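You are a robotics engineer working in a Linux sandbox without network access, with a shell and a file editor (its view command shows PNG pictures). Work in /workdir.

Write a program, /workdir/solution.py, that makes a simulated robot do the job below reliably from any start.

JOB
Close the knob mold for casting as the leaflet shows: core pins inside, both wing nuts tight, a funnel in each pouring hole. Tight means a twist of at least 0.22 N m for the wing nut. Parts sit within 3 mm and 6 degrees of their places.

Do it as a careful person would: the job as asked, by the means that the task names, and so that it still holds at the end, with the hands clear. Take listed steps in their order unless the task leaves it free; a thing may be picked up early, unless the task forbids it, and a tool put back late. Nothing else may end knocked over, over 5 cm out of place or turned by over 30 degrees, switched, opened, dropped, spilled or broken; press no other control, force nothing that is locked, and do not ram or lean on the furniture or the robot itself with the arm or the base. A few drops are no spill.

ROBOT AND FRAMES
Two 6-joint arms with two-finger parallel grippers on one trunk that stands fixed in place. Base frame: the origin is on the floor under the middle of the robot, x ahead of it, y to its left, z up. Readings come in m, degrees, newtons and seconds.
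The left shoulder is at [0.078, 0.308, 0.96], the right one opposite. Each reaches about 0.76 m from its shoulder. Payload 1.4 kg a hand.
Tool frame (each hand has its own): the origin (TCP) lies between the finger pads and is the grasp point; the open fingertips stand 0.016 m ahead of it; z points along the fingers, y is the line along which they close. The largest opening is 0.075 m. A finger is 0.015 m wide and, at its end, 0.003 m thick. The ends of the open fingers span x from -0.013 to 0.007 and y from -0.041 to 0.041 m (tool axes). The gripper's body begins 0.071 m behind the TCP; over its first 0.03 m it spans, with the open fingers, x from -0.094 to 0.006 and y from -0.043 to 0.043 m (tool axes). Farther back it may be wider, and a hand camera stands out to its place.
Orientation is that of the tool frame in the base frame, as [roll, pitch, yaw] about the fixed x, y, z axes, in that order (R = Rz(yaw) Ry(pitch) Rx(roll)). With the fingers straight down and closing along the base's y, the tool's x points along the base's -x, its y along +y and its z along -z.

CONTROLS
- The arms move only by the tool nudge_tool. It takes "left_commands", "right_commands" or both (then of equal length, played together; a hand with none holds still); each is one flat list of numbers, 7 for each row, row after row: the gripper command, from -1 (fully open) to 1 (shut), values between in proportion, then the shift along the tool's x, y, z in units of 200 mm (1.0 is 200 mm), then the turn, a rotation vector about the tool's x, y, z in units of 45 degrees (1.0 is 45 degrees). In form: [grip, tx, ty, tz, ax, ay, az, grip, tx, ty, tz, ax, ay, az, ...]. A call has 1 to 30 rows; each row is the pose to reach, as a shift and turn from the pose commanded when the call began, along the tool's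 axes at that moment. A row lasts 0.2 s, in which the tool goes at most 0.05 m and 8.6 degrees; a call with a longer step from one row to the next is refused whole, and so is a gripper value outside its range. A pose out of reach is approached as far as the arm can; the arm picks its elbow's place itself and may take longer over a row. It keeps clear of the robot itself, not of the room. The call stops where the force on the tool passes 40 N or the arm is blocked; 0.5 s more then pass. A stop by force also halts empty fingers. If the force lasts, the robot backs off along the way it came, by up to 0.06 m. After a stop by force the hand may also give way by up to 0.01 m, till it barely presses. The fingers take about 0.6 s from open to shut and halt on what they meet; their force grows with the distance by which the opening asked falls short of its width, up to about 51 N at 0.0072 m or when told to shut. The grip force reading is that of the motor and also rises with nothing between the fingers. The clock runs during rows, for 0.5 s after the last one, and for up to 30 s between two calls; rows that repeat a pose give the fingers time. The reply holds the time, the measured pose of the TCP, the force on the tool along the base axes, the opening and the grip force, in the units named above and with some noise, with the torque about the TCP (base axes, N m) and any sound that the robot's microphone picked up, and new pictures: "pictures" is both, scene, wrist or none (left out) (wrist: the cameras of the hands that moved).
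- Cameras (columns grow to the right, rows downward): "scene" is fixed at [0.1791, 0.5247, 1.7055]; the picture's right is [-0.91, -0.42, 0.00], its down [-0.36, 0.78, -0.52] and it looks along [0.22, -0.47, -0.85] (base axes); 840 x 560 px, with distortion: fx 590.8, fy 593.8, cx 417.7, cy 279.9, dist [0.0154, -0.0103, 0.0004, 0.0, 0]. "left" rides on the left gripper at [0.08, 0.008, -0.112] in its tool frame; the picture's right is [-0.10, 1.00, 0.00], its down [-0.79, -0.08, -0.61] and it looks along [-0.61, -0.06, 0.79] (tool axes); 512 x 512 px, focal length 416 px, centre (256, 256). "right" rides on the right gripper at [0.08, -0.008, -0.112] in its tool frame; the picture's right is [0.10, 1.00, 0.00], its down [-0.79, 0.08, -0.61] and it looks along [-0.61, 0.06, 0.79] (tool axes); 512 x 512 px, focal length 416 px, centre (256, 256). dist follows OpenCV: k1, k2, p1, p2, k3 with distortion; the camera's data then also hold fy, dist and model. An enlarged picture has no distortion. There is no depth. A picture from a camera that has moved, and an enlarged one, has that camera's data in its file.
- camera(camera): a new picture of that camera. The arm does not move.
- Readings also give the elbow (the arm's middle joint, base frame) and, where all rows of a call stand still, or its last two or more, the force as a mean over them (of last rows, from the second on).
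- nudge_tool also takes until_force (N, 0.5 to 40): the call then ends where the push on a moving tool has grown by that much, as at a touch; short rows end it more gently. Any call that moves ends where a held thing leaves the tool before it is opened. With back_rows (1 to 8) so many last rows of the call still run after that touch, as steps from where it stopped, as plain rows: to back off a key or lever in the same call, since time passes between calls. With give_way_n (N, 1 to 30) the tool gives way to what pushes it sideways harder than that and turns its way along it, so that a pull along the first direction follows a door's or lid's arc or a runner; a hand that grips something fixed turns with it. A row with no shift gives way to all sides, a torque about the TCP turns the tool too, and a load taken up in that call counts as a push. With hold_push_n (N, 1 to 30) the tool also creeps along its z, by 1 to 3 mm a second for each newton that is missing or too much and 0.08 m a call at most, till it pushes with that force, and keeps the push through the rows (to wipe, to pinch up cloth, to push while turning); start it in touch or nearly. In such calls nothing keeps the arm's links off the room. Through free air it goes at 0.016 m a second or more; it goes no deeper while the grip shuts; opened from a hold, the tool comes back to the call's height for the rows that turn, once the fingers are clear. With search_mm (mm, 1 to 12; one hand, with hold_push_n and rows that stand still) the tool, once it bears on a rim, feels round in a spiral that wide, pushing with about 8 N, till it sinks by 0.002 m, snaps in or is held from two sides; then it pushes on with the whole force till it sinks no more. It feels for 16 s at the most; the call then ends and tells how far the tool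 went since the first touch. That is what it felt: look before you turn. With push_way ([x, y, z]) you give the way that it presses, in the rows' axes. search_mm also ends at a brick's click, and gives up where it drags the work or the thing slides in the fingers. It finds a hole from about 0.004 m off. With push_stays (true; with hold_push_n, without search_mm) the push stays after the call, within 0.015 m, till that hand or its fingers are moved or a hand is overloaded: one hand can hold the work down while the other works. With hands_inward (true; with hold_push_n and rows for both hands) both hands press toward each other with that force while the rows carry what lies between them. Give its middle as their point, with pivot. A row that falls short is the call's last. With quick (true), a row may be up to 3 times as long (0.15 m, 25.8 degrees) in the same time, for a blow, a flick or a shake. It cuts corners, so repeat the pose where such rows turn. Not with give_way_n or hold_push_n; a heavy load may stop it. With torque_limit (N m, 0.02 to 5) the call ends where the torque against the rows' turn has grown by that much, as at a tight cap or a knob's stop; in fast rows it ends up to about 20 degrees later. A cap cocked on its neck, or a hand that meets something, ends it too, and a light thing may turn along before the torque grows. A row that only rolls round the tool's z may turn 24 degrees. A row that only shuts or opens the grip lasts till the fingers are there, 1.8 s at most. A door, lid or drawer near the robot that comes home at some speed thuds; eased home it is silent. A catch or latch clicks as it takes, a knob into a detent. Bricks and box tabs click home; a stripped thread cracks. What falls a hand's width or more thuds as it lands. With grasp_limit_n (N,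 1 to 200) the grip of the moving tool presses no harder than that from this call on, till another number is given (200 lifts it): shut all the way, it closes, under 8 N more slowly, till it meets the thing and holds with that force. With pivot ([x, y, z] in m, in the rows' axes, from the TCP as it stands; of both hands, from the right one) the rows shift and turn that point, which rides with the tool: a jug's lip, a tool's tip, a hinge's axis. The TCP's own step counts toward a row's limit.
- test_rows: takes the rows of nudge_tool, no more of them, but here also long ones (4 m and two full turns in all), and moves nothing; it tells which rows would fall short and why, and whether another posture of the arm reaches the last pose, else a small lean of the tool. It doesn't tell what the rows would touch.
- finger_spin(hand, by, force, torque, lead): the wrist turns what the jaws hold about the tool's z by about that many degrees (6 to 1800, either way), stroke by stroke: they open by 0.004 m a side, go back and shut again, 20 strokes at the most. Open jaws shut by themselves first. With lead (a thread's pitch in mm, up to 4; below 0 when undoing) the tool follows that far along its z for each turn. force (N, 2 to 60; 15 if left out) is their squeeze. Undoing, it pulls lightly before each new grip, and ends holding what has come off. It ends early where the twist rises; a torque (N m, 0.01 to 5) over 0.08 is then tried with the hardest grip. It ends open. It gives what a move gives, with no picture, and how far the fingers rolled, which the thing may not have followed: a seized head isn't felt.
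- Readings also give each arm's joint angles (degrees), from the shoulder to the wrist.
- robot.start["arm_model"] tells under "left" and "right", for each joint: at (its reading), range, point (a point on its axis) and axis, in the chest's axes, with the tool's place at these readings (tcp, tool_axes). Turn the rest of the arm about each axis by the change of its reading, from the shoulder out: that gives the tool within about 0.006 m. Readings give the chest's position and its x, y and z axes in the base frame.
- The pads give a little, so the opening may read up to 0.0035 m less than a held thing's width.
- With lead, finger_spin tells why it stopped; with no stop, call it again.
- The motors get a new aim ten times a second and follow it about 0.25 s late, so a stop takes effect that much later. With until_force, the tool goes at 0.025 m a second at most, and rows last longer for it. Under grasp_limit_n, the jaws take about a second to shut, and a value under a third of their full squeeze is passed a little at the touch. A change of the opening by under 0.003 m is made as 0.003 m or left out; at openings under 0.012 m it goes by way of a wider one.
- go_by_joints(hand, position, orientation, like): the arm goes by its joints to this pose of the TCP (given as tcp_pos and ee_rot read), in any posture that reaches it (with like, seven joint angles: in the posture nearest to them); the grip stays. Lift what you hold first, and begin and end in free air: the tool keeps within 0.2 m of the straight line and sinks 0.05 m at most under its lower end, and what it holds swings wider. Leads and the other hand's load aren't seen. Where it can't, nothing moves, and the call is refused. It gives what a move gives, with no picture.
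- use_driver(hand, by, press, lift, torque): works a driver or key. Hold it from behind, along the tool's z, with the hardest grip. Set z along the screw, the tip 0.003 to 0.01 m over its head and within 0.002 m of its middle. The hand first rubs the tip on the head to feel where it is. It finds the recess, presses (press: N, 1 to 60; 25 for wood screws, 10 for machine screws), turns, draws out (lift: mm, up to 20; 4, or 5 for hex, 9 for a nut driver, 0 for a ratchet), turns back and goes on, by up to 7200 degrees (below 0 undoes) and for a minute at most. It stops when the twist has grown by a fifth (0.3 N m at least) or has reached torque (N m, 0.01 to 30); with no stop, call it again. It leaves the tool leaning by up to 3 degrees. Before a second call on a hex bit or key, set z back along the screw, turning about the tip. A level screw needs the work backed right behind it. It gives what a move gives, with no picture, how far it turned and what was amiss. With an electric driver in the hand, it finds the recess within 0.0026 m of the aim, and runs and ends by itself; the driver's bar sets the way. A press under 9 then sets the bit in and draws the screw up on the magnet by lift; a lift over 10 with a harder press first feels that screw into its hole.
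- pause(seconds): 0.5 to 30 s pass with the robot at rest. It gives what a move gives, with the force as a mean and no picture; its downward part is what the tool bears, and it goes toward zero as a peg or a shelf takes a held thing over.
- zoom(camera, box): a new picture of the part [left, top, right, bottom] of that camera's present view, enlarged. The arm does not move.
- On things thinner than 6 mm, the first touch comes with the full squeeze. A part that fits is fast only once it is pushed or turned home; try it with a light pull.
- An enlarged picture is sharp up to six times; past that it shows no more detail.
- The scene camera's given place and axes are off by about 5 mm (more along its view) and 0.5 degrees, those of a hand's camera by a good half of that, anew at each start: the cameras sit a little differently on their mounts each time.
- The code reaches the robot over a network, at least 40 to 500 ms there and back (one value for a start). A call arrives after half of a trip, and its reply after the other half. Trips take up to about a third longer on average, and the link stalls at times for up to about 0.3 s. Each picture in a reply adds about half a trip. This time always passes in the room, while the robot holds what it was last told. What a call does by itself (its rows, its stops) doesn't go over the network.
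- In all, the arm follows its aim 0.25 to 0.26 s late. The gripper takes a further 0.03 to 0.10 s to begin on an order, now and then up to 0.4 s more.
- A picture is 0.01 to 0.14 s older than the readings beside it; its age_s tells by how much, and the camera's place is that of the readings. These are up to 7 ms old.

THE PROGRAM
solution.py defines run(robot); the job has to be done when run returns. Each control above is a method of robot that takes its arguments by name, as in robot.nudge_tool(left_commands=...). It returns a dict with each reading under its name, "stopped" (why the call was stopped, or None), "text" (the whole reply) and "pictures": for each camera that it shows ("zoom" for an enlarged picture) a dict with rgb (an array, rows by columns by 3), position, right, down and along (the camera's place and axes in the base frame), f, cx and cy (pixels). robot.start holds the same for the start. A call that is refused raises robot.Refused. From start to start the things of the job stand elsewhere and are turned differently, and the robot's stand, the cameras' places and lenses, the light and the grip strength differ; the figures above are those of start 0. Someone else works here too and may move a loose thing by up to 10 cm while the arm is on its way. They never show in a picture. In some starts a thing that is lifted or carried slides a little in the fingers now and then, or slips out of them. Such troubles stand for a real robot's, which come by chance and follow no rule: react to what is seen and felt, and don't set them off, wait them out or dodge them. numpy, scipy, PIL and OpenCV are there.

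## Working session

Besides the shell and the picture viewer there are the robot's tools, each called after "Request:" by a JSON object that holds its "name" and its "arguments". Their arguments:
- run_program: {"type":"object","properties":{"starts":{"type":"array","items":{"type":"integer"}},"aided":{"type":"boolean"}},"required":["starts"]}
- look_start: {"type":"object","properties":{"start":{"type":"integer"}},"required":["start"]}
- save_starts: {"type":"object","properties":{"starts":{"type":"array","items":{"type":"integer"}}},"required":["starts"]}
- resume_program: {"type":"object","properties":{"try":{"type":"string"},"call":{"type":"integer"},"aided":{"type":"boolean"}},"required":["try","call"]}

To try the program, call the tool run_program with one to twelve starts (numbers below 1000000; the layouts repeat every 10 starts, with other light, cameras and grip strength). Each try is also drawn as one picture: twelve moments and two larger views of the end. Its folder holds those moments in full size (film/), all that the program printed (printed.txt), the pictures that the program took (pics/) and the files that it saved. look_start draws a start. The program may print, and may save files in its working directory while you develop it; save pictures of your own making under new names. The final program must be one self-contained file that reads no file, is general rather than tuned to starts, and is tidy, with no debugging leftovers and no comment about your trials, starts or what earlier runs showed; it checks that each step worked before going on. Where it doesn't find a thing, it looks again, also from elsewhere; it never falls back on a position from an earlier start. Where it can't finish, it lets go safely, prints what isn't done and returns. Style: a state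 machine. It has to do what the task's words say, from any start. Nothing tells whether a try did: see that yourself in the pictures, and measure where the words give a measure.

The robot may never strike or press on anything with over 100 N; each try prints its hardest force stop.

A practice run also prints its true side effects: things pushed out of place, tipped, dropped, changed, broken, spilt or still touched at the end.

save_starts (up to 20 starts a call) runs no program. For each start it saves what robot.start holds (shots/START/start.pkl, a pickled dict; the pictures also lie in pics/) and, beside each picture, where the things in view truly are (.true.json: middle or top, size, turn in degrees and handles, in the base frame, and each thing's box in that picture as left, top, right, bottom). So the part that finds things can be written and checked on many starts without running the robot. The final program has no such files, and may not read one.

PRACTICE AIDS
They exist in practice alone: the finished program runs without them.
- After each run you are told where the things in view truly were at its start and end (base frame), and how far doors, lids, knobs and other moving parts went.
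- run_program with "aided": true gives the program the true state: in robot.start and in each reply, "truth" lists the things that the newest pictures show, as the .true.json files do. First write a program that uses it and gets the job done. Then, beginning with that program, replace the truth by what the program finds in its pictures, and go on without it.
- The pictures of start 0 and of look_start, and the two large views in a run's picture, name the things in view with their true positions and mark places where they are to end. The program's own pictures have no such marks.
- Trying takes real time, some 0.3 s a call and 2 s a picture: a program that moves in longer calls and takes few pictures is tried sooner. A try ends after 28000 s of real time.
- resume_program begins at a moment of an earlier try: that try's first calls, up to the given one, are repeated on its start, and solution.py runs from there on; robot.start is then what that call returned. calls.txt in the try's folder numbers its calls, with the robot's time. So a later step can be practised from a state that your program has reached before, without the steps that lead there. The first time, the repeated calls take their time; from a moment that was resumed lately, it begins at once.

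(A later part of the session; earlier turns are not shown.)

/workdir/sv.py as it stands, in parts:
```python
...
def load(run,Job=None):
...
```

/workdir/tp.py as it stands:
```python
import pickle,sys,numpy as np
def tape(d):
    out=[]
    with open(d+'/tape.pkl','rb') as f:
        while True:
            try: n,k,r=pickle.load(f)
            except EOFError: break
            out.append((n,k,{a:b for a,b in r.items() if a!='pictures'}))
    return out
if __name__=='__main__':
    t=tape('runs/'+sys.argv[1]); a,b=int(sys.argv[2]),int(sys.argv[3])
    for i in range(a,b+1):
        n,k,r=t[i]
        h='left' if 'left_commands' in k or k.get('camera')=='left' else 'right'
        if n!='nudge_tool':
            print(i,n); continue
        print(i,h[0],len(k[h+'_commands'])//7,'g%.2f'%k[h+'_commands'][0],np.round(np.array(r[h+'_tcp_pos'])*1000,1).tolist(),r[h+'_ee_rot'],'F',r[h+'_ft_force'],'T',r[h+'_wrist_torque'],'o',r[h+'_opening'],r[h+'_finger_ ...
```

```bash
cd /workdir && cat tr.py | head -30; for s in 120 121 122; do echo == $s; python3 tr.py 052_start$s 0 2000 'base' | cut -c1-150 | head -40; done
```

```text
"""tr.py run a b regex: truth changes"""
import sys,pickle,re
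last={}
with open('runs/'+sys.argv[1]+'/tape.pkl','rb') as f:
    for c in range(int(sys.argv[3])+1):
        try: n,k,r=pickle.load(f)
        except EOFError: break
        if c<int(sys.argv[2]): continue
        for e in r.get('truth') or []:
            if re.search(sys.argv[4],e['name']):
                s='%s %s yaw %s tilt %s z %s'%(e['name'],[round(v*1000) for v in e['centre']],e.get('yaw'),e.get('tilt'),e.get('foot_top_z'))
                if s not in last: print(c,s); last[s]=1
== 120
0 clamp base [525, 35, 795] yaw -90.0 tilt 0 z [0.751, 0.839]
416 clamp base [526, 35, 795] yaw -90.0 tilt 0 z [0.751, 0.839]
490 clamp base [526, 35, 795] yaw -90.0 tilt 0 z [0.751, 0.84]
517 clamp base [526, 35, 795] yaw -91.0 tilt 0 z [0.751, 0.839]
551 clamp base [527, 35, 795] yaw -91.0 tilt 0 z [0.751, 0.839]
601 clamp base [527, 35, 795] yaw -92.0 tilt 0 z [0.751, 0.839]
633 clamp base [528, 36, 795] yaw -92.0 tilt 0 z [0.751, 0.839]
717 clamp base [527, 36, 795] yaw -92.0 tilt 0 z [0.751, 0.839]
722 clamp base [527, 36, 795] yaw -93.0 tilt 0 z [0.751, 0.839]
760 clamp base [526, 36, 795] yaw -93.0 tilt 0 z [0.751, 0.839]
772 clamp base [526, 35, 795] yaw -93.0 tilt 0 z [0.751, 0.839]
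868 clamp base [526, 34, 795] yaw -93.0 tilt 0 z [0.751, 0.839]
873 clamp base [525, 34, 796] yaw -93.0 tilt 1 z [0.751, 0.84]
875 clamp base [525, 34, 795] yaw -93.0 tilt 0 z [0.751, 0.839]
890 clamp base [512, 33, 795] yaw -102.0 tilt 0 z [0.751, 0.839]
894 clamp base [510, 33, 795] yaw -104.0 tilt 0 z [0.751, 0.839]
895 clamp base [507, 33, 795] yaw -105.0 tilt 0 z [0.751, 0.839]
941 clamp base [505, 33, 795] yaw -106.0 tilt 0 z [0.751, 0.84]
942 clamp base [505, 33, 795] yaw -106.0 tilt 0 z [0.751, 0.839]
988 clamp base [506, 32, 795] yaw -106.0 tilt 0 z [0.751, 0.839]
== 121
0 clamp base [525, 35, 795] yaw -90.0 tilt 0 z [0.751, 0.839]
238 clamp base [524, 35, 795] yaw -90.0 tilt 0 z [0.751, 0.839]
390 clamp base [506, 43, 795] yaw -100.0 tilt 0 z [0.751, 0.839]
437 clamp base [503, 42, 795] yaw -102.0 tilt 0 z [0.751, 0.839]
520 clamp base [502, 42, 795] yaw -102.0 tilt 0 z [0.751, 0.839]
588 clamp base [502, 42, 795] yaw -102.0 tilt 0 z [0.751, 0.84]
647 clamp base [503, 43, 795] yaw -102.0 tilt 0 z [0.751, 0.839]
721 clamp base [503, 43, 795] yaw -103.0 tilt 0 z [0.751, 0.839]
806 clamp base [499, 42, 795] yaw -105.0 tilt 0 z [0.751, 0.839]
820 clamp base [499, 41, 795] yaw -106.0 tilt 0 z [0.751, 0.839]
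837 clamp base [499, 41, 795] yaw -107.0 tilt 0 z [0.751, 0.839]
== 122
0 clamp base [525, 85, 795] yaw -90.0 tilt 0 z [0.751, 0.839]
466 clamp base [525, 85, 796] yaw -90.0 tilt 1 z [0.751, 0.84]
467 clamp base [525, 85, 795] yaw -90.0 tilt 0 z [0.751, 0.84]
591 clamp base [520, 80, 795] yaw -91.0 tilt 0 z [0.751, 0.839]
929 clamp base [519, 80, 795] yaw -91.0 tilt 0 z [0.751, 0.839]
971 clamp base [519, 80, 795] yaw -92.0 tilt 0 z [0.751, 0.839]
1007 clamp base [519, 79, 795] yaw -92.0 tilt 0 z [0.751, 0.839]
1061 clamp base [516, 81, 795] yaw -94.0 tilt 0 z [0.751, 0.839]
```

```bash
cd /workdir && awk -F'[][ ]' '$2>=855 && $2<=1000' runs/052_start120/log.txt | cut -c1-260 | head -70
```

```text
[859 1567s] mold 0.889 311 [-3.3 1.1 -1.3 -0.3 0.4 -0. ]
[860 1567s] nut 0.793 [83.2, -0.2, 75.9] 76.2 [83.2, 0.1, 76.7] 151
[860 1567s] tighten left True 73.1 34.5 -0.04/0/16/0 0.01/0/11/2 0.00/0/16/1 0.06/0/12/2 0.00/0/14/2 0.03/0/14/3 -0.01/0/13/4 0.23/3/14/6 0.39/7/11/5 0.55/8/16/6 0.67/10/18/7
[862 1573s] unrest [0.5 -1.2 1.7 -0.3 -0.3 -0. ]
[864 1575s] mold 0.844 228 [3.7 -7.8 0.3 -1.2 -1.1 -1.2]
[865 1575s] nut 0.773 [-81.8, -1.2, 76.7] 77.2 [-81.0, -1.0, 76.8] 14
[874 1590s] <nudge_tool> {} stopped in row 4 (left hand): the held thing left the tool; the commanded pose is now the measured one
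[876 1592s] mold 0.85 207 [-0.3 -4. 3.9 0.2 -0.1 0.2]
[877 1592s] mold 0.594 288 [0. 0. 0. 0. -0. -0.]
[877 1592s] nut 0.776 [-78.0, 0.1, 76.1] 72.9 [-81.2, -0.9, 77.2] -169
[877 1592s] tighten left True 56.2 2.64 0.02/1/16/0 0.18/3/14/2 0.30/10/12/2 0.63/21/13/3
[879 1597s] unrest [0.8 -0.9 1.6 -0.2 -0.4 0.1]
[881 1598s] mold 0.858 644 [-0.3 9.6 -1.9 0.9 0.6 0.6]
[882 1598s] nut 0.757 [82.7, -0.6, 75.4] 76.1 [83.2, 0.0, 76.7] -26
[896 1618s] <nudge_tool> {} stopped in row 4 (left hand): the held thing left the tool; the commanded pose is now the measured one
[898 1620s] mold 0.345 290 [-18. 0.3 0.1 -0.5 0.5 -6.1]
[900 1622s] mold 0.364 297 [-13.9 -1.8 -0.2 -0.4 0. -7.8]
[902 1627s] unrest [0. -0.9 1.3 -0.2 -0.4 0.1]
[904 1628s] mold 0.369 470 [-14. -2.7 2.9 -0.3 -0.7 -5.6]
[904 1628s] SETBACK TIGHTEN a wing nut is not to be seen on its stud
[904 1628s] >> RECOVER
[904 1628s] >> CHOOSE
[904 1628s] >> AUDIT
[906 1632s] mold 0.132 557 [-18. -0.3 -0.8 -1.1 0. 1.8]
[908 1640s] mold 0.24 704 [-7.5 -0.7 -1.6 0.2 0.4 -0.2]
[912 1655s] mold 0.919 528 [-2.9 -5.5 0.7 -1.3 0.5 -1.7]
[916 1668s] mold 0.841 532 [10.4 -4.7 5.4 0.7 -0.2 0.2]
[917 1668s] unrest [-0.5 -0.3 -1.2 0.1 0.3 0. ]
[919 1670s] mold 0.71 657 [-0.1 -0.2 0. -0.1 0. -0.1]
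[919 1670s] nut 0.801 [83.2, 2.9, 75.9] 73.1 [83.0, -0.0, 76.7] 151
[921 1674s] mold 0.879 170 [-7.5 -2.1 -1.9 -1. 0.8 -0.7]
[922 1674s] nut 0.763 [-81.4, -1.0, 76.7] 77.2 [-80.8, -0.5, 76.7] 12.9
[922 1674s] >> CHOOSE
[922 1674s] >> TIGHTEN
[924 1678s] mold 0.74 484 [-4. 7.7 -6. 0.2 0.9 0.2]
[925 1678s] unrest [-1.2 0.2 -0.8 0.1 0.3 0. ]
[927 1680s] mold 0.737 611 [-0. -0.5 -1.2 0.2 0.2 0.2]
[927 1680s] nut 0.346 [83.3, -5.6, 77.2] 83.1 [82.9, 0.5, 76.7] -7.95
[929 1684s] mold 0.866 330 [8.5 -1.7 4.8 0.1 -0.8 0.1]
[930 1684s] nut 0.8 [82.8, 0.2, 76.6] 76.9 [82.9, 0.5, 76.7] 151
[942 1700s] <nudge_tool> {} stopped in row 5 (left hand): the held thing left the tool; the commanded pose is now the measured one
[944 1702s] mold 0.898 231 [-7.5 -1.7 -2.1 -0. -0. -1.3]
[945 1702s] nut 0.845 [82.7, 0.1, 76.6] 76.8 [82.8, 0.4, 76.9] 151
[945 1702s] tighten left True 65.6 0.0328 -0.06/2/12/0 0.06/0/9/2 0.06/0/10/7 0.34/3/12/6 0.39/5/10/6 0.60/7/11/7 0.55/9/10/7 0.54/10/14/7 -0.07/1/14/0 0.03/0/14/2 0.39/6/16/4 0.45/7/11/3 0.47/9/11/3 0.59/10/12/4
[947 1708s] mold 0.889 200 [-1.7 -1.3 -2.5 -0.7 -0.3 -0.7]
[948 1708s] mold 0.618 313 [0.3 0.1 -0.2 -0.1 0. -0.3]
[948 1708s] nut 0.217 [-84.2, -4.0, 77.1] 80.9 [-80.9, -0.5, 77.2] 36.7
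[950 1712s] unrest [0.6 -0.5 1.3 -0.3 -0.3 0. ]
[952 1713s] mold 0.829 459 [8.1 1. 6.2 0.7 -1.1 1.6]
[953 1713s] nut 0.703 [-82.7, -0.6, 77.6] 77.5 [-80.9, -0.5, 77.2] -167
[956 1721s] engage [-0.2 -0.2 7.4 -0.6 -0.6 -0.2]
[956 1721s] SETBACK TIGHTEN the fingers did not get round a wing nut
[956 1721s] >> RECOVER
[957 1722s] >> CHOOSE
[957 1722s] >> AUDIT
[959 1724s] mold 0.877 555 [-9. 1. -2.9 0.6 0.6 -0.4]
[961 1730s] mold 0.892 553 [9.3 -0.9 3.4 -0.4 0.1 0.4]
[962 1730s] nut 0.827 [82.8, 0.2, 77.3] 77.3 [82.7, 0.3, 76.8] -27
[964 1734s] mold 0.876 267 [-2.4 -5.8 -2. -1.7 -0.6 -1.2]
[965 1734s] nut 0.775 [-82.3, -1.2, 77.0] 77.6 [-81.8, -0.6, 77.5] -169
[965 1734s] >> CHOOSE
[965 1734s] >> TIGHTEN
[967 1738s] mold 0.886 510 [1.6 5.7 0.5 1.8 0.6 1.1]
[968 1738s] nut 0.773 [82.7, 0.3, 77.2] 77.2 [82.8, 0.3, 77.3] 150
[976 1752s] <nudge_tool> {} stopped in row 4 (left hand): the held thing left the tool; the commanded pose is now the measured one
[978 1753s] mold 0.892 257 [-5.6 1.7 -1.8 0. 0.4 -0.1]
[979 1753s] nut 0.809 [82.7, 0.1, 76.9] 77 [82.7, 0.3, 77.2] 151
[979 1753s] tighten left True 46.9 -0.488 -0.04/0/14/0 0.14/2/14/2 0.66/10/10/3
[981 1760s] unrest [0.7 -1.7 1.6 -0.2 -0.2 0. ]
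[983 1761s] mold 0.878 252 [3.6 -6.8 0.3 -1.5 -1. -1.1]
```

```bash
cd /workdir && awk -F'[][ ]' '$2>=360 && $2<=440' runs/052_start121/log.txt | cut -c1-200 | head -60; python3 tr.py 052_start121 360 440 'plate|teal' | cut -c1-120
```

```text
[364 677s] level 0.987 0.977 [-0. -0.9 -0.8 -0.1 -0.6 0. ]
[364 677s] PLACED teal mold half 1 0.987 236 [0.7 -0.6 -0. 0. 0. 0. ]
[369 694s] level 0.973 0.974 [-0.6 -0.5 -0. -0.1 0.1 -0. ]
[369 694s] PLACED teal mold half 2 0.973 472 [0.5 -0.6 -0. -0. -0. 0. ]
[369 694s] colour teal mold half 1
[369 694s] >> CHOOSE
[369 694s] >> PUSH
[370 710s] push clamp plate right [648.0, -149.0, 764.0] [-29. -0.3 0. 0. 0. 0. ] 40
[371 710s] spot clamp plate 0.994 168 [0.1 2. 1.9 -0.1 0.1 0.1]
[377 717s] >> CHOOSE
[377 717s] >> SEARCH
[379 720s] block clamp plate 0.95 0.682
[379 720s] colour clamp plate 0.792
[379 720s] block clamp plate 0.68 0.654
[379 720s] found [(' nut', 389, 98, 759, 92), ('nnel', 553, -278, 775, 1), (' nut', 414, -227, 760, 92), ('nnel', 376, -289, 764, 0), ('late', 632, -145, 764, 0)]
[379 720s] >> CHOOSE
[379 720s] plan clamp plate right 6.78 True w 0.05 lean put 36.8 part tilt 0.14
[379 720s] >> TAKE
[381 726s] spot clamp plate 1 181 [3.7 -0.2 4.2 -0.1 -0. -0.4]
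[381 726s] approach [3.6 -0.2 4.2 -0.1 -0. -0.4] lean 36.9
[386 731s] straddle True [-1.1 1.4 -1.5 -0.2 0. -0.1] [-5.0, -2.1, 2.6]
[387 733s] closed 0.0497 58.9 [-1.1 1.7 -2. -0.1 0. 0. ]
[389 734s] load 0.94 218 3.53 [-0.8 -0.5 3.1 -0. -0.1 0. ]
[389 734s] >> INSERT
[392 740s] mold 0 0 [-15.5 0.4 0. 0. 0. -4. ]
[392 740s] SETBACK INSERT the mold is not where it was
[392 740s] >> RECOVER
[396 747s] relay 0 [4.9 2.8 6.3 0.6 -0.3 0. ] [-2.3, -0.4, 0.1]
[400 750s] unrest [1.7 -1. 4.5 0.1 -0.8 0. ]
[402 751s] spot clamp plate 0.989 176 [7.1 3. 4.2 0.2 -0.2 -0.8]
[402 751s] >> CHOOSE
[402 751s] >> AUDIT
[404 756s] unrest [-0.3 -1. 2.1 0.3 -0.3 -0.1]
[406 758s] mold 0.349 690 [-16.1 6.3 3.1 0. -0.3 -6.4]
[413 780s] level 1 1 [-0.1 0.5 -0.3 0.3 -0. -0.1]
[413 780s] PLACED teal mold half 1 1 204 [-0.3 -0.2 -0. -0. 0. -0.1]
[415 784s] mold 0.868 354 [2.2 2.7 1. 0. -0.2 0.3]
[415 784s] level 0.965 0.95 [-0. 0.4 -0.5 0.1 -0.3 -0. ]
[415 784s] PLACED teal mold half 2 0.965 494 [-0.3 -0.2 -0.2 0. 0. -0. ]
[415 784s] colour teal mold half 0.917
[415 784s] >> CHOOSE
[415 784s] >> PUSH
[417 808s] push clamp plate right [644.0, -139.0, 768.0] [-29. 0.8 0. 0. 0. 0. ] 32
[418 808s] spot clamp plate 0.938 129 [-2.9 -1.8 -1.6 -0.4 -0.2 -0.1]
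[424 815s] >> CHOOSE
[424 815s] >> SEARCH
[426 818s] block clamp plate 0.671 0.769
[426 818s] block clamp plate 0.993 0.738
[426 818s] colour clamp plate 0.75
[426 818s] found [(' nut', 389, 98, 759, 92), ('nnel', 553, -278, 775, 1), (' nut', 414, -227, 760, 92), ('nnel', 376, -289, 764, 0), ('late', 631, -141, 764, 1)]
[426 818s] >> CHOOSE
[426 818s] plan clamp plate right 6.22 True w 0.05 lean put 29.5 part tilt 0.174
[426 818s] >> TAKE
[428 827s] spot clamp plate 0.995 200 [-0.4 3.3 1.9 -0.4 0.2 0.2]
[428 827s] approach [-0.4 3.3 1.9 -0.4 0.2 0.2] lean 29.4
[433 833s] straddle True [-0.2 0.8 -0.1 -0.1 0. 0.1] [-7.0, -1.3, 2.5]
[434 834s] closed 0.0497 59.1 [-0.1 0.9 0.1 -0. 0. 0. ]
[436 836s] load 0.953 239 1.19 [0.4 -0.4 0.2 -0. -0.2 -0.2]
[436 836s] >> INSERT
[439 841s] mold 1 54 [-6.8 -1.7 -0.3 -0.2 0.1 -1.7]
360 teal mold half [524, 34, 804] yaw 90.0 tilt 0 z [0.79, 0.819]
360 clamp plate [635, -155, 766] yaw -90.0 tilt 0 z [0.761, 0.771]
361 teal mold half [524, 34, 804] yaw 90.0 tilt 0 z [0.79, 0.818]
370 folded teal t-shirt [980, -430, 771] yaw -89.0 tilt 0 z [0.761, 0.782]
370 folded teal t-shirt [990, -426, 750] yaw -91.0 tilt 0 z [0.738, 0.762]
375 clamp plate [619, -154, 766] yaw -92.0 tilt 0 z [0.761, 0.771]
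387 clamp plate [621, -154, 766] yaw -92.0 tilt 0 z [0.761, 0.771]
388 clamp plate [618, -154, 812] yaw -92.0 tilt 0 z [0.807, 0.818]
390 teal mold half [505, 42, 804] yaw 80.0 tilt 0 z [0.79, 0.818]
390 clamp plate [463, 28, 864] yaw -90.0 tilt 3 z [0.853, 0.875]
391 clamp plate [478, 31, 872] yaw -90.0 tilt 1 z [0.866, 0.878]
392 clamp plate [478, 32, 872] yaw -90.0 tilt 1 z [0.866, 0.878]
393 clamp plate [478, 32, 872] yaw -90.0 tilt 0 z [0.866, 0.878]
394 clamp plate [620, -152, 796] yaw -92.0 tilt 1 z [0.789, 0.803]
395 clamp plate [617, -152, 771] yaw -91.0 tilt 1 z [0.765, 0.777]
396 clamp plate [622, -152, 770] yaw -92.0 tilt 1 z [0.764, 0.776]
397 clamp plate [623, -151, 772] yaw -92.0 tilt 1 z [0.766, 0.779]
398 clamp plate [623, -151, 766] yaw -92.0 tilt 0 z [0.761, 0.771]
399 clamp plate [626, -151, 766] yaw -93.0 tilt 0 z [0.761, 0.771]
422 clamp plate [617, -149, 766] yaw -96.0 tilt 0 z [0.761, 0.771]
434 clamp plate [618, -149, 766] yaw -96.0 tilt 1 z [0.761, 0.772]
435 clamp plate [615, -150, 814] yaw -96.0 tilt 0 z [0.809, 0.82]
437 teal mold half [502, 42, 804] yaw 78.0 tilt 0 z [0.79, 0.818]
437 clamp plate [450, 49, 870] yaw -99.0 tilt 2 z [0.862, 0.878]
438 clamp plate [462, 50, 872] yaw -101.0 tilt 1 z [0.867, 0.878]
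440 clamp plate [502, 42, 873] yaw -102.0 tilt 1 z [0.867, 0.878]
```

```bash
cd /workdir && cat src/g_arm.py && grep -n "def travel" -A75 src/k_cell.py
```

```text
# ---------------------------------------------------------------- one arm

class Setback(Exception):
    """A step did not work out."""


class Arm:
    """An arm and its camera. Poses are true ones; joint angles are as the motors read them."""

    MOUNTS = {'left': ((-28.45, -31.38, 91.8), (80.3, 7.9, -111.6)),
              'right': ((-30.56, -27.78, 81.12), (80.3, -7.9, -111.0))}
    SWING = np.array([1.3, 2.0, 1.8, 1.8, 1.8, 1.8]) * DEG       # enough to take up a joint's friction and play
    FRICTION = np.array([0.22, 0.8, 0.52, 0.41, 0.41, 0.36]) * DEG       # how far a motor trails its aim
    STIFFNESS = np.array([80, 80, 80, 10, 10, 10])               # N m to the radian

    def __init__(self, robot, hand):
        self.robot, self.hand = robot, hand
        self.chain = Chain(robot.start, hand)
        self.reply = robot.start
        self.errors = np.zeros(12)      # joint offsets, shift of the foot, turn of the tool
        self.mount = frame(rot(np.array(self.MOUNTS[hand][0]) * DEG), np.array(self.MOUNTS[hand][1]) * MM)
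        self.given_mount = inv(self.reading()) @ camera_pose(robot.start['pictures'][hand])
        self.aim = self.read()          # the joints as last commanded
        self.aim_gain = np.full(6, 0.5)     # how readily that is corrected by where the motors come to stand
        self.friction = self.FRICTION
        self.grip = -1.0
        self.load = None                # the thing in the fingers, and its pose in the tool's frame
        self.side = np.sign(self.chain.foot[1])
        self.berth = self.fence = None  # the tool's pose when parked, and the y at which the other arm's room begins

    # -- readings

    def value(self, name):
        return np.array(self.reply[f'{self.hand}_{name}'], float)

    def reading(self):
        return frame(Rotation.from_euler('xyz', self.value('ee_rot'), degrees=True).as_matrix(), self.value('tcp_pos'))

    def read(self):
        return self.chain.solve(self.reading())

    def opening(self):
        return float(self.value('opening'))

    def pose(self, q=None):
        q, e = self.read() if q is None else q, self.errors
        return shift(*e[6:9]) @ self.chain.pose(q + e[:6]) @ frame(rot(e[9:]))

    def joints(self, T):
        e = self.errors
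        return self.chain.solve(shift(*-e[6:9]) @ T @ frame(rot(-e[9:])), Chain.LEAST_BEND + e[2]) - e[:6]

    def room(self, T, opening=0.05):
        """How far (radians) the arm is from a joint's limit, or from meeting the robot, at each pose."""
        q = self.joints(T)
        limits = np.minimum(self.chain.room(q), self.chain.room(q + self.errors[:6]))
        across = np.min([self.side * (T[..., 1, 3] - back * T[..., 1, 2] - self.fence) for back in (0, 0.17)], axis=0)
        gaps = np.min([self.chain.clearance(q, T) - 0.085, self.chain.headroom(q, opening), across], axis=0)
        return np.minimum(limits, gaps / 0.15)

    # -- pictures

    def snap(self, points):
        """A picture from the hand as the robot gives it, enlarged to the given points, if any."""
        if points is not None:
            pixels = np.clip(View(self.robot.start['pictures'][self.hand], self.pose() @ self.mount).project(points), 0, 511)
            side = float(np.clip(np.ptp(pixels, axis=0).max(), 96, 512))
            corner = np.clip((pixels.min(0) + pixels.max(0) - side) / 2, 0, 512 - side)
            if side < 440:
                return self.robot.zoom(camera=self.hand, box=[int(v) for v in (*corner, *(corner + side))])['pictures']['zoom']
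        return self.robot.camera(camera=self.hand)['pictures'][self.hand]

    def picture(self, points=None):
        """A view from the hand at rest; the hand itself is noted as being in the way."""
        for _ in range(3):
            picture = self.snap(points)
            since = gap(camera_pose(picture), self.reading() @ self.given_mount)
            if norm(since[:3]) < 3 * MM and norm(since[3:]) < 0.3 * DEG:
                break
            note('unrest', since)
            self.reply = self.robot.pause(seconds=1.0)
        view = View(picture, self.pose() @ self.mount)
        view.screens.append((self, gripper_solids(self.opening()), self.pose(), 1.0 * MM))
        return view

    # -- motion

    def follow(self, motor, aim):
        """Where the motors come to stand for an aim."""
        return np.clip(motor, aim - self.friction, aim + self.friction)

    def send(self, steps, **options):
        """One call, with a row for each step (a pose in the frame of the tool as last commanded)."""
        rows = [(self.grip, *(step[:3, 3] / 0.2), *(rotvec(step[:3, :3]) / (45 * DEG))) for step in steps]
        self.reply = self.robot.nudge_tool(**{f'{self.hand}_commands': np.ravel(rows).tolist()}, **options)
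        if self.load and 'left the tool' in (self.reply['stopped'] or ''):
            self.lost_track()
            raise Setback(f'the {self.load[0].kind.name} slipped out of the fingers')
        return self.reply['stopped']

    def play(self, aims, free=True, **options):
        """Run through aims for the joints, one to a row. Returns why the run was stopped, if it was."""
        rows, last = [], self.aim
        pace = 3 if options.get('quick') else 1
        for q in aims:
            way = gap(self.chain.pose(q), self.chain.pose(last)) / pace
            angle = max(norm(way[3:]), np.abs(q - last).max() / pace)
            count = int(max(1, np.ceil(norm(way[:3]) / 0.045), np.ceil(angle / (8 * DEG))))
            rows += [last + (q - last) * (i + 1) / count for i in range(count)]
            last = q
        motor, side = self.read(), np.zeros(6)
        for first in range(0, len(rows), 30):
            back = inv(self.chain.pose(self.aim))
            stopped = self.send([back @ self.chain.pose(q) for q in rows[first:first + 30]], **options)
            if stopped or 'out of reach' in self.reply['text']:
                self.lost_track()
                return stopped or 'out of reach'
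            for self.aim in rows[first:first + 30]:
                before, motor = motor, self.follow(motor, self.aim)
                side = np.where(motor != before, np.sign(motor - before), side)
        if free:
            self.adapt(side, np.abs(side) * (motor - self.read()))
        return None

    def adapt(self, side, miss):
        """Correct aim and friction by how far the motors, having come from these sides, stand from where they should."""
        steady = self.aim_gain < 0.3
        if (steady & (np.abs(miss) > 2 * DEG)).any():       # that is believed only if it comes again
            self.aim_gain[:] = 0.6
            return
        self.aim = self.aim - self.aim_gain * miss
        change = 0.12 * side * np.clip(miss, -0.5 * DEG, 0.5 * DEG) * steady
        self.friction = np.clip(self.friction + change, 0.6 * self.FRICTION, 1.35 * self.FRICTION)
        self.aim_gain = np.where(side != 0, np.maximum(0.55 * self.aim_gain, 0.2), self.aim_gain)

    def lost_track(self):
        self.aim = self.read()
        self.aim_gain = np.full(6, 0.9)

    def lead(self, path):
        """The aims that take the joints along a path, in spite of their friction."""
        motor, aim, aims = self.read(), self.aim, []
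        for q in path:
            aim = np.where(np.abs(q - motor) > 0.04 * DEG, q + np.sign(q - motor) * self.friction, aim)
            motor = self.follow(motor, aim)
            aims.append(aim)
        return aims

    def sides(self, T):
        """The way that each joint turns on the way down to a pose; idle ones turn so as to undo each other."""
        q = self.joints(T)
        down, jacobian = q - self.joints(raised(T, 0.02)), self.chain.jacobian(q)
        sides = np.where(down < 0, -1.0, 1.0)
        sides[[0, 4, 5]] = 1, -np.sign(jacobian[:3, 0] @ jacobian[:3, 4]), 1
        return sides

    def stroke(self, T, sides, height=20 * MM, **options):
        """Swing up and come down to a pose, with each joint coming from its side: this repeats closely."""
        q, over = self.joints(T), self.joints(raised(T, height))
        path = [over - sides * self.SWING] * 2 + [over - sides * self.SWING / 2, over, (over + q) / 2, q]
        rise = self.lead([over, over]) if self.pose()[2, 3] < T[2, 3] + height / 2 else []
        return self.play(rise + [p + sides * self.friction for p in path], **options)

    def bear(self, T, forces):
        """Go to a pose and push down there with some forces in turn."""
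        q = self.joints(T)
        return self.play(self.lead([q])[0] - np.outer(forces, self.chain.jacobian(q)[2] / self.STIFFNESS), free=False)

    def line(self, a, b, step=25 * MM):
        """Joint angles along the straight line between two poses, without the first."""
        way = gap(b, a)
        count = int(max(1, np.ceil(norm(way[:3]) / step), np.ceil(norm(way[3:]) / (5 * DEG))))
        return list(self.joints(np.array([moved(a, way * (i + 1) / count) for i in range(count)])))

    def glide(self, T, step=25 * MM, **options):
        return self.play(self.lead(self.line(self.pose(), T, step)), **options)

    def reach(self, T, within=1.0 * MM, tries=3):
        """Glide to a pose in free air, and again while it is missed."""
        for _ in range(tries):
            if self.glide(T, 12 * MM):
                return False
            if norm(gap(self.pose(), T)[:3]) < within:
                return True
        return False

    def set_opening(self, opening, **options):
        self.grip = float(np.clip(1 - 2 * opening / 0.075, -1, 1))
        return self.play([self.aim], free=False, **options)


def calibrate(arms, sightings, landmark):
    """Fit the arms' errors and a level landmark's place to sightings (arm, joints, pose in the camera's frame).

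    Returns the landmark's pose and how badly each sighting fits."""
    doubt = np.r_[np.tile(np.r_[np.full(6, 2 * DEG), 5 * MM, 5 * MM, 12 * MM, np.full(3, 0.7 * DEG)], len(arms)), 1, 1, 1]

    def misses(x):
        for arm, errors in zip(arms, x[:-3].reshape(-1, 12)):
            arm.errors = errors
        place = moved(landmark, np.r_[x[-3:-1], 0, 0, 0, x[-1]])
        return np.array([gap(arm.pose(q) @ arm.mount @ seen, place) for arm, q, seen in sightings]) \
            / np.repeat([1.5 * MM, 0.35 * DEG], 3)

    x = np.r_[np.concatenate([arm.errors for arm in arms]), 0, 0, 0]
    for tolerance in (1e4, 1e4, 4, 4, 4):
        miss = misses(x)
        slope = np.stack([(misses(x + 1e-5 * e) - miss) / 1e-5 for e in np.eye(len(x))], -1)
        weight = (1 + (miss ** 2).mean(1) / tolerance) ** -0.5
        A, b = (slope * weight[:, None, None]).reshape(-1, len(x)), (miss * weight[:, None]).ravel()
        x = x - np.linalg.solve(A.T @ A + np.diag(doubt ** -2.0), A.T @ b + x / doubt ** 2)
    return moved(landmark, np.r_[x[-3:-1], 0, 0, 0, x[-1]]), np.sqrt((misses(x) ** 2).mean(1))
73:    def travel(self, arm, T, relief=None):
74-        """Take an arm to a pose, with the other one out of the way."""
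75-        for other in self.working - {arm}:
76-            self.park(other)
77-        self.working.add(arm)
78-        self.move(arm, T, relief or self.relief())
79-
80-    def park(self, arm):
81-        self.move(arm, arm.berth, self.relief())
82-        self.working.discard(arm)
83-
84-    # -- looking
85-
86-    def outlooks(self, arm, target, distances, relief, pixel=(0, -0.2)):
87-        """Poses of the tool from which its camera has a point in view."""
88-        way = arm.mount[:3, :3] @ unit((*pixel, 1))
89-        poses = np.array([shift(*target) @ tool_turn(yaw, pitch, roll) @ shift(*-(arm.mount[:3, 3] + distance * way))
90-                          for yaw in range(-180, 180, 20) for pitch in range(-30, 31, 15) for roll in (-25, 0, 25)
91-                          for distance in distances])
92-        poses = poses[arm.room(poses) > 8 * DEG]
93-        points = gripper_points(0.075)[::2]
94-        return poses[relief.gaps(poses, points)[:, 2] > 30 * MM]
95-
96-    def sight_base(self, view, starts, radius):
97-        """The base's pose as one picture has it, or None."""
98-        fits = []
99-        for _ in range(2):
100-            fits += [fit_pose([view], BASE.shape, T, spread(15, 4), 6 * MM)
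101-                     for _, T in search_pose(view, BASE.shape, starts, radius, level=False, keep=4)]
102-            fit = max(fits, key=lambda f: f.support * min(f.count, 350), default=None)
103-            note('sight', fit and (round(fit.support, 2), fit.count))
104-            if fit is None or fit.support > 0.85:
105-                break
106-            starts, radius = [fit.pose @ turn(EZ, angle * DEG) for angle in range(-6, 7, 2)], 0.02
107-        return fit.pose if fit and fit.support > 0.72 and fit.count > 200 else None
108-
109-    def place_board(self, T, known=True):
110-        """Note where the board lies; till it is measured, the leaflet is taken to lean right behind it.
111-        The arms park beside the board, or straight ahead as long as its place is a guess."""
112-        self.board.pose = frame(rot(EZ * wrap(heading(T[:3, 0]), np.pi)), (*T[:2, 3], MAT_Z))
113-        self.leaflet.pose = self.board.pose @ shift(0.18, 0, TABLE_Z - MAT_Z)
114-        for arm, other in zip(self.arms, self.arms[::-1]):
115-            foot = arm.chain.foot
116-            out = unit((0.19, np.clip(T[1, 3] + 0.54 * arm.side - foot[1], -0.15, 0.15) * known, 0))
117-            arm.berth = shift(*(foot[:2] + 0.23 * out[:2]), 0.97) @ tool_turn(heading(out) / DEG)
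118-            other.fence = arm.berth[1, 3] - 0.19 * arm.side
119-
120-    def find_base(self, x, y):
121-        """Look for the base around a spot of the table."""
122-        relief = self.relief()
123-        relief.floor(0.88)
124-        arm = self.overlook(np.array([x, y, MAT_Z]), relief, 0.37)
125-        if arm is None:
126-            return False
127-        view = arm.picture()
128-        starts = [shift(x + dx, y + dy, MAT_Z) @ turn(EZ, yaw * DEG)
129-                  for dx, dy in product(np.arange(-0.14, 0.15, 0.07), repeat=2) for yaw in range(0, 180, 8)]
130-        T = self.sight_base(view, starts, 0.045)
131-        if T is None:
132-            return False
133-        self.sightings = [(arm, arm.read(), inv(view.pose) @ T)]
134-        self.base.pose, _ = calibrate(self.arms, self.sightings, frame(levelled(T)[:3, :3], (*T[:2, 3], MAT_Z)))
135-        self.place_board(self.base.pose @ turn(EZ, np.pi / 2))
136-        self.working = set(self.arms)
137-        return True
138-
139-    def learn(self, arm):
140-        """Learn where an arm and its camera truly are from pictures of the base."""
141-        relief = self.relief()
142-        relief.floor(0.86)
143-        poses = self.outlooks(arm, self.base.middle(), (0.26, 0.34), relief)
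144-        joints = arm.joints(poses)
145-        apart = np.full(len(poses), np.inf)
146-        views, mount, good = [], arm.mount, 0
147-        choice = np.abs(joints - np.median(joints, 0)).sum(1).argmin()
148-        while good < 7 and len(views) < good + 4:
```

```bash
cd /workdir && python3 tp.py 052_start121 386 393 | cut -c1-260; python3 tp.py 052_start120 883 897 | cut -c1-260
```

```text
386 r 2 g-0.68 [620.3, -162.4, 770.7] [-171.9, 35.9, -91.5] F [-5.0, -2.1, 2.6] T [0.0, 0.03, 0.05] o 0.0629 0.1  
387 r 1 g1.00 [620.3, -162.1, 770.3] [-171.9, 36.0, -91.4] F [-5.1, -1.6, 1.6] T [0.0, -0.01, 0.01] o 0.0497 58.9  
388 r 3 g1.00 [619.1, -161.9, 818.5] [-172.3, 35.9, -91.7] F [9.0, -0.2, -0.8] T [0.02, 0.03, 0.02] o 0.0497 59.3  
389 camera
390 r 10 g1.00 [465.1, 13.3, 869.0] [-173.9, 31.8, -89.9] F [0.5, 1.4, -2.6] T [-0.09, 0.02, -0.01] o 0.0497 59.3  
391 r 8 g1.00 [477.2, 17.9, 873.6] [-172.1, 35.0, -88.8] F [-3.7, -2.6, -0.6] T [0.04, -0.01, 0.01] o 0.0497 58.7  
392 camera
393 r 1 g1.00 [476.9, 18.2, 873.4] [-172.1, 35.0, -88.7] F [-0.3, 0.3, -0.2] T [0.02, 0.0, 0.03] o 0.0497 59.2  
883 l 19 g0.31 [536.5, 103.8, 879.2] [-172.8, -0.1, -112.0] F [7.0, -2.0, 1.3] T [0.01, 0.01, -0.04] o 0.0266 0.0  
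884 l 2 g0.31 [532.8, 102.3, 855.3] [-173.8, -0.5, -112.1] F [4.2, -0.4, -0.1] T [0.01, 0.03, -0.02] o 0.0266 0.2  
885 l 1 g0.31 [535.0, 104.2, 862.3] [-173.0, -0.2, -112.0] F [-2.4, 0.5, -1.4] T [-0.04, -0.02, 0.03] o 0.0266 0.0  
886 l 7 g0.31 [540.1, 103.2, 869.1] [-168.4, 6.3, -141.4] F [5.6, 0.1, 6.0] T [0.19, 0.33, 0.01] o 0.0266 0.1  
887 l 1 g0.44 [537.5, 104.3, 866.3] [-169.1, 6.0, -141.4] F [-1.1, 0.4, 0.3] T [0.02, 0.02, 0.01] o 0.0217 0.0  
888 l 3 g0.44 [529.4, 106.4, 845.5] [-171.5, 4.9, -141.9] F [5.0, -1.4, 12.1] T [0.12, 0.28, -0.06] o 0.022 2.4  
889 l 2 g0.44 [528.3, 105.1, 847.0] [-171.4, 6.3, -148.7] F [-3.2, -0.4, 9.0] T [0.05, 0.18, 0.06] o 0.0217 0.1  
890 l 1 g0.44 [528.9, 100.5, 847.5] [-170.6, 7.5, -155.0] F [5.6, -1.9, 9.9] T [0.07, 0.27, 0.06] o 0.0201 0.2  
891 l 1 g0.44 [527.9, 102.0, 847.6] [-171.1, 9.1, -162.0] F [6.6, -4.5, 11.6] T [0.16, 0.32, 0.34] o 0.0213 3.1  
892 l 1 g0.44 [527.2, 102.1, 847.5] [-171.2, 9.2, -162.8] F [1.4, -2.7, 10.3] T [0.09, 0.34, 0.39] o 0.0213 5.2  
893 l 1 g0.44 [527.3, 101.2, 847.3] [-171.1, 9.4, -163.8] F [3.3, -2.8, 11.3] T [0.11, 0.39, 0.6] o 0.022 7.0  
894 l 1 g0.44 [526.7, 101.1, 847.4] [-171.2, 9.6, -165.9] F [0.2, -2.6, 10.2] T [0.17, 0.33, 0.55] o 0.0224 9.0  
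895 l 1 g0.44 [526.2, 100.7, 847.6] [-171.0, 10.3, -167.6] F [5.7, -3.2, 13.9] T [0.28, 0.5, 0.54] o 0.0224 9.9  
896 l 6 g0.44 [528.0, 103.9, 853.9] [-168.2, 8.8, -152.2] F [-1.0, 1.7, 1.2] T [0.0, 0.01, -0.07] o 0.0205 0.3 stopped in row 4 (left hand): the held t 
897 l 3 g0.44 [527.8, 100.3, 893.4] [-167.5, 7.9, -149.7] F [-8.3, 3.2, -2.2] T [0.03, -0.05, -0.04] o 0.0205 0.1  
```

```bash
cd /workdir && sed -n 1,72p src/k_cell.py; python3 - <<'E'
import pickle,numpy as np
from scipy.spatial.transform import Rotation as Ro
with open('runs/052_start121/tape.pkl','rb') as f:
    for c in range(392):
        n,k,r=pickle.load(f)
        if c==388: r0=r
        if c in(388,390,):
            rows=np.reshape(k['right_commands'],(-1,7))
            R=Ro.from_euler('xyz',r0['right_ee_rot'],degrees=True).as_matrix()
            print(c,np.round(rows[:,1:4]@R.T*200))
E
```

```text
# ---------------------------------------------------------------- the two arms at the table

class Cell:
    """Both arms and all that is known to stand on the table; moves the arms clear of it."""

    def __init__(self, robot):
        self.robot = robot
        self.arms = [Arm(robot, hand) for hand in ('left', 'right')]
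        self.base, self.board, self.leaflet = (Thing(kind, shift(0.38, 0.1, MAT_Z)) for kind in (BASE, BOARD, LEAFLET))
        self.things = [self.base, self.board, self.leaflet]
        self.place_board(self.board.pose, known=False)
        self.sightings = []
        self.working = set(self.arms)       # the arms that are not parked

    def relief(self, *without, more=()):
        held = [arm.load[0] for arm in self.arms if arm.load]
        return Relief([t for t in (*self.things, *more) if t not in without and t not in held], self.board.pose)

    def missing(self):
        """The kinds of which a part is still to be found."""
        return [kind for kind in PARTS if sum(thing.kind is kind for thing in self.things) < len(kind.seats)]

    def screen(self, view, *without):
        """Note in a view which things may hide others."""
        view.screens = [screen for screen in view.screens if not isinstance(screen[0], Thing)] \
            + [(t, t.shape, t.pose, 0.7 * MM) for t in self.things if t not in (self.board, self.leaflet, *without)]
        return view

    # -- moving

    def route(self, arm, T, relief):
        """Joint angles that lead to a pose: up, across and down, no higher than need be."""
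        points = gripper_points(round(arm.opening(), 3))[::2]
        if arm.load:
            thing, hold = arm.load
            points = np.vstack([points, apply(hold, thing.kind.corners), apply(hold, thing.kind.shape.edges[::3, :3])])
        start = arm.pose()
        low, high = arm.chain.limits
        best = None
        for lift in np.arange(0, 0.3, 0.025):
            level = min(start[2, 3], T[2, 3]) + lift
            a, b = (raised(P, max(0.0, level - P[2, 3])) for P in (start, T))
            up, down = np.clip(arm.line(start, a), low, high), np.clip(arm.line(T, b), low, high)
            count = int(np.abs(down[-1] - up[-1]).max() / (3 * DEG)) + 2
            bulge = np.sin(np.linspace(0, np.pi, count))[:, None].clip(0) ** 0.6 * (0, 1, -1.3, 0.3, 0, 0)
            for stretch in np.arange(0, 41, 10) * DEG:
                across = np.clip(np.linspace(up[-1], down[-1], count) + stretch * bulge, low, high)
                poses = arm.pose(across)
                clear = arm.chain.clearance(across, poses)
                if clear.min() >= min(0.1, clear[0], clear[-1]):
                    break
            least = relief.gaps(poses, points)[:, 2].min()
            if best is None or least > best[0]:
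                best = least, [*up[:-1], *across[::2], *down[::-1], arm.joints(T)]
            if least > 15 * MM:
                break
        return best[1]

    def move(self, arm, T, relief):
        if self.missing():
            relief.floor(MAT_Z + 0.05)
        for _ in range(3):
            stopped = arm.play(arm.lead(self.route(arm, T, relief)))
            if not stopped or norm(gap(arm.pose(), T)[:3]) < 8 * MM:
                return
            arm.glide(raised(arm.pose(), 0.03))
            if stopped != 'out of reach':
                break
        raise Setback('the arm was stopped on its way')

388 [[ 6.  1. 39.]
 [ 6.  1. 56.]
 [ 4.  0. 72.]]
390 [[  -7.   -1.    6.]
 [ -10.   -1.   18.]
 [ -21.   34.   27.]
 [ -37.   66.   34.]
 [ -57.   96.   42.]
 [ -79.  124.   48.]
 [-105.  149.   55.]
 [-132.  172.   60.]
 [-146.  182.   63.]
 [-146.  182.   63.]]
```

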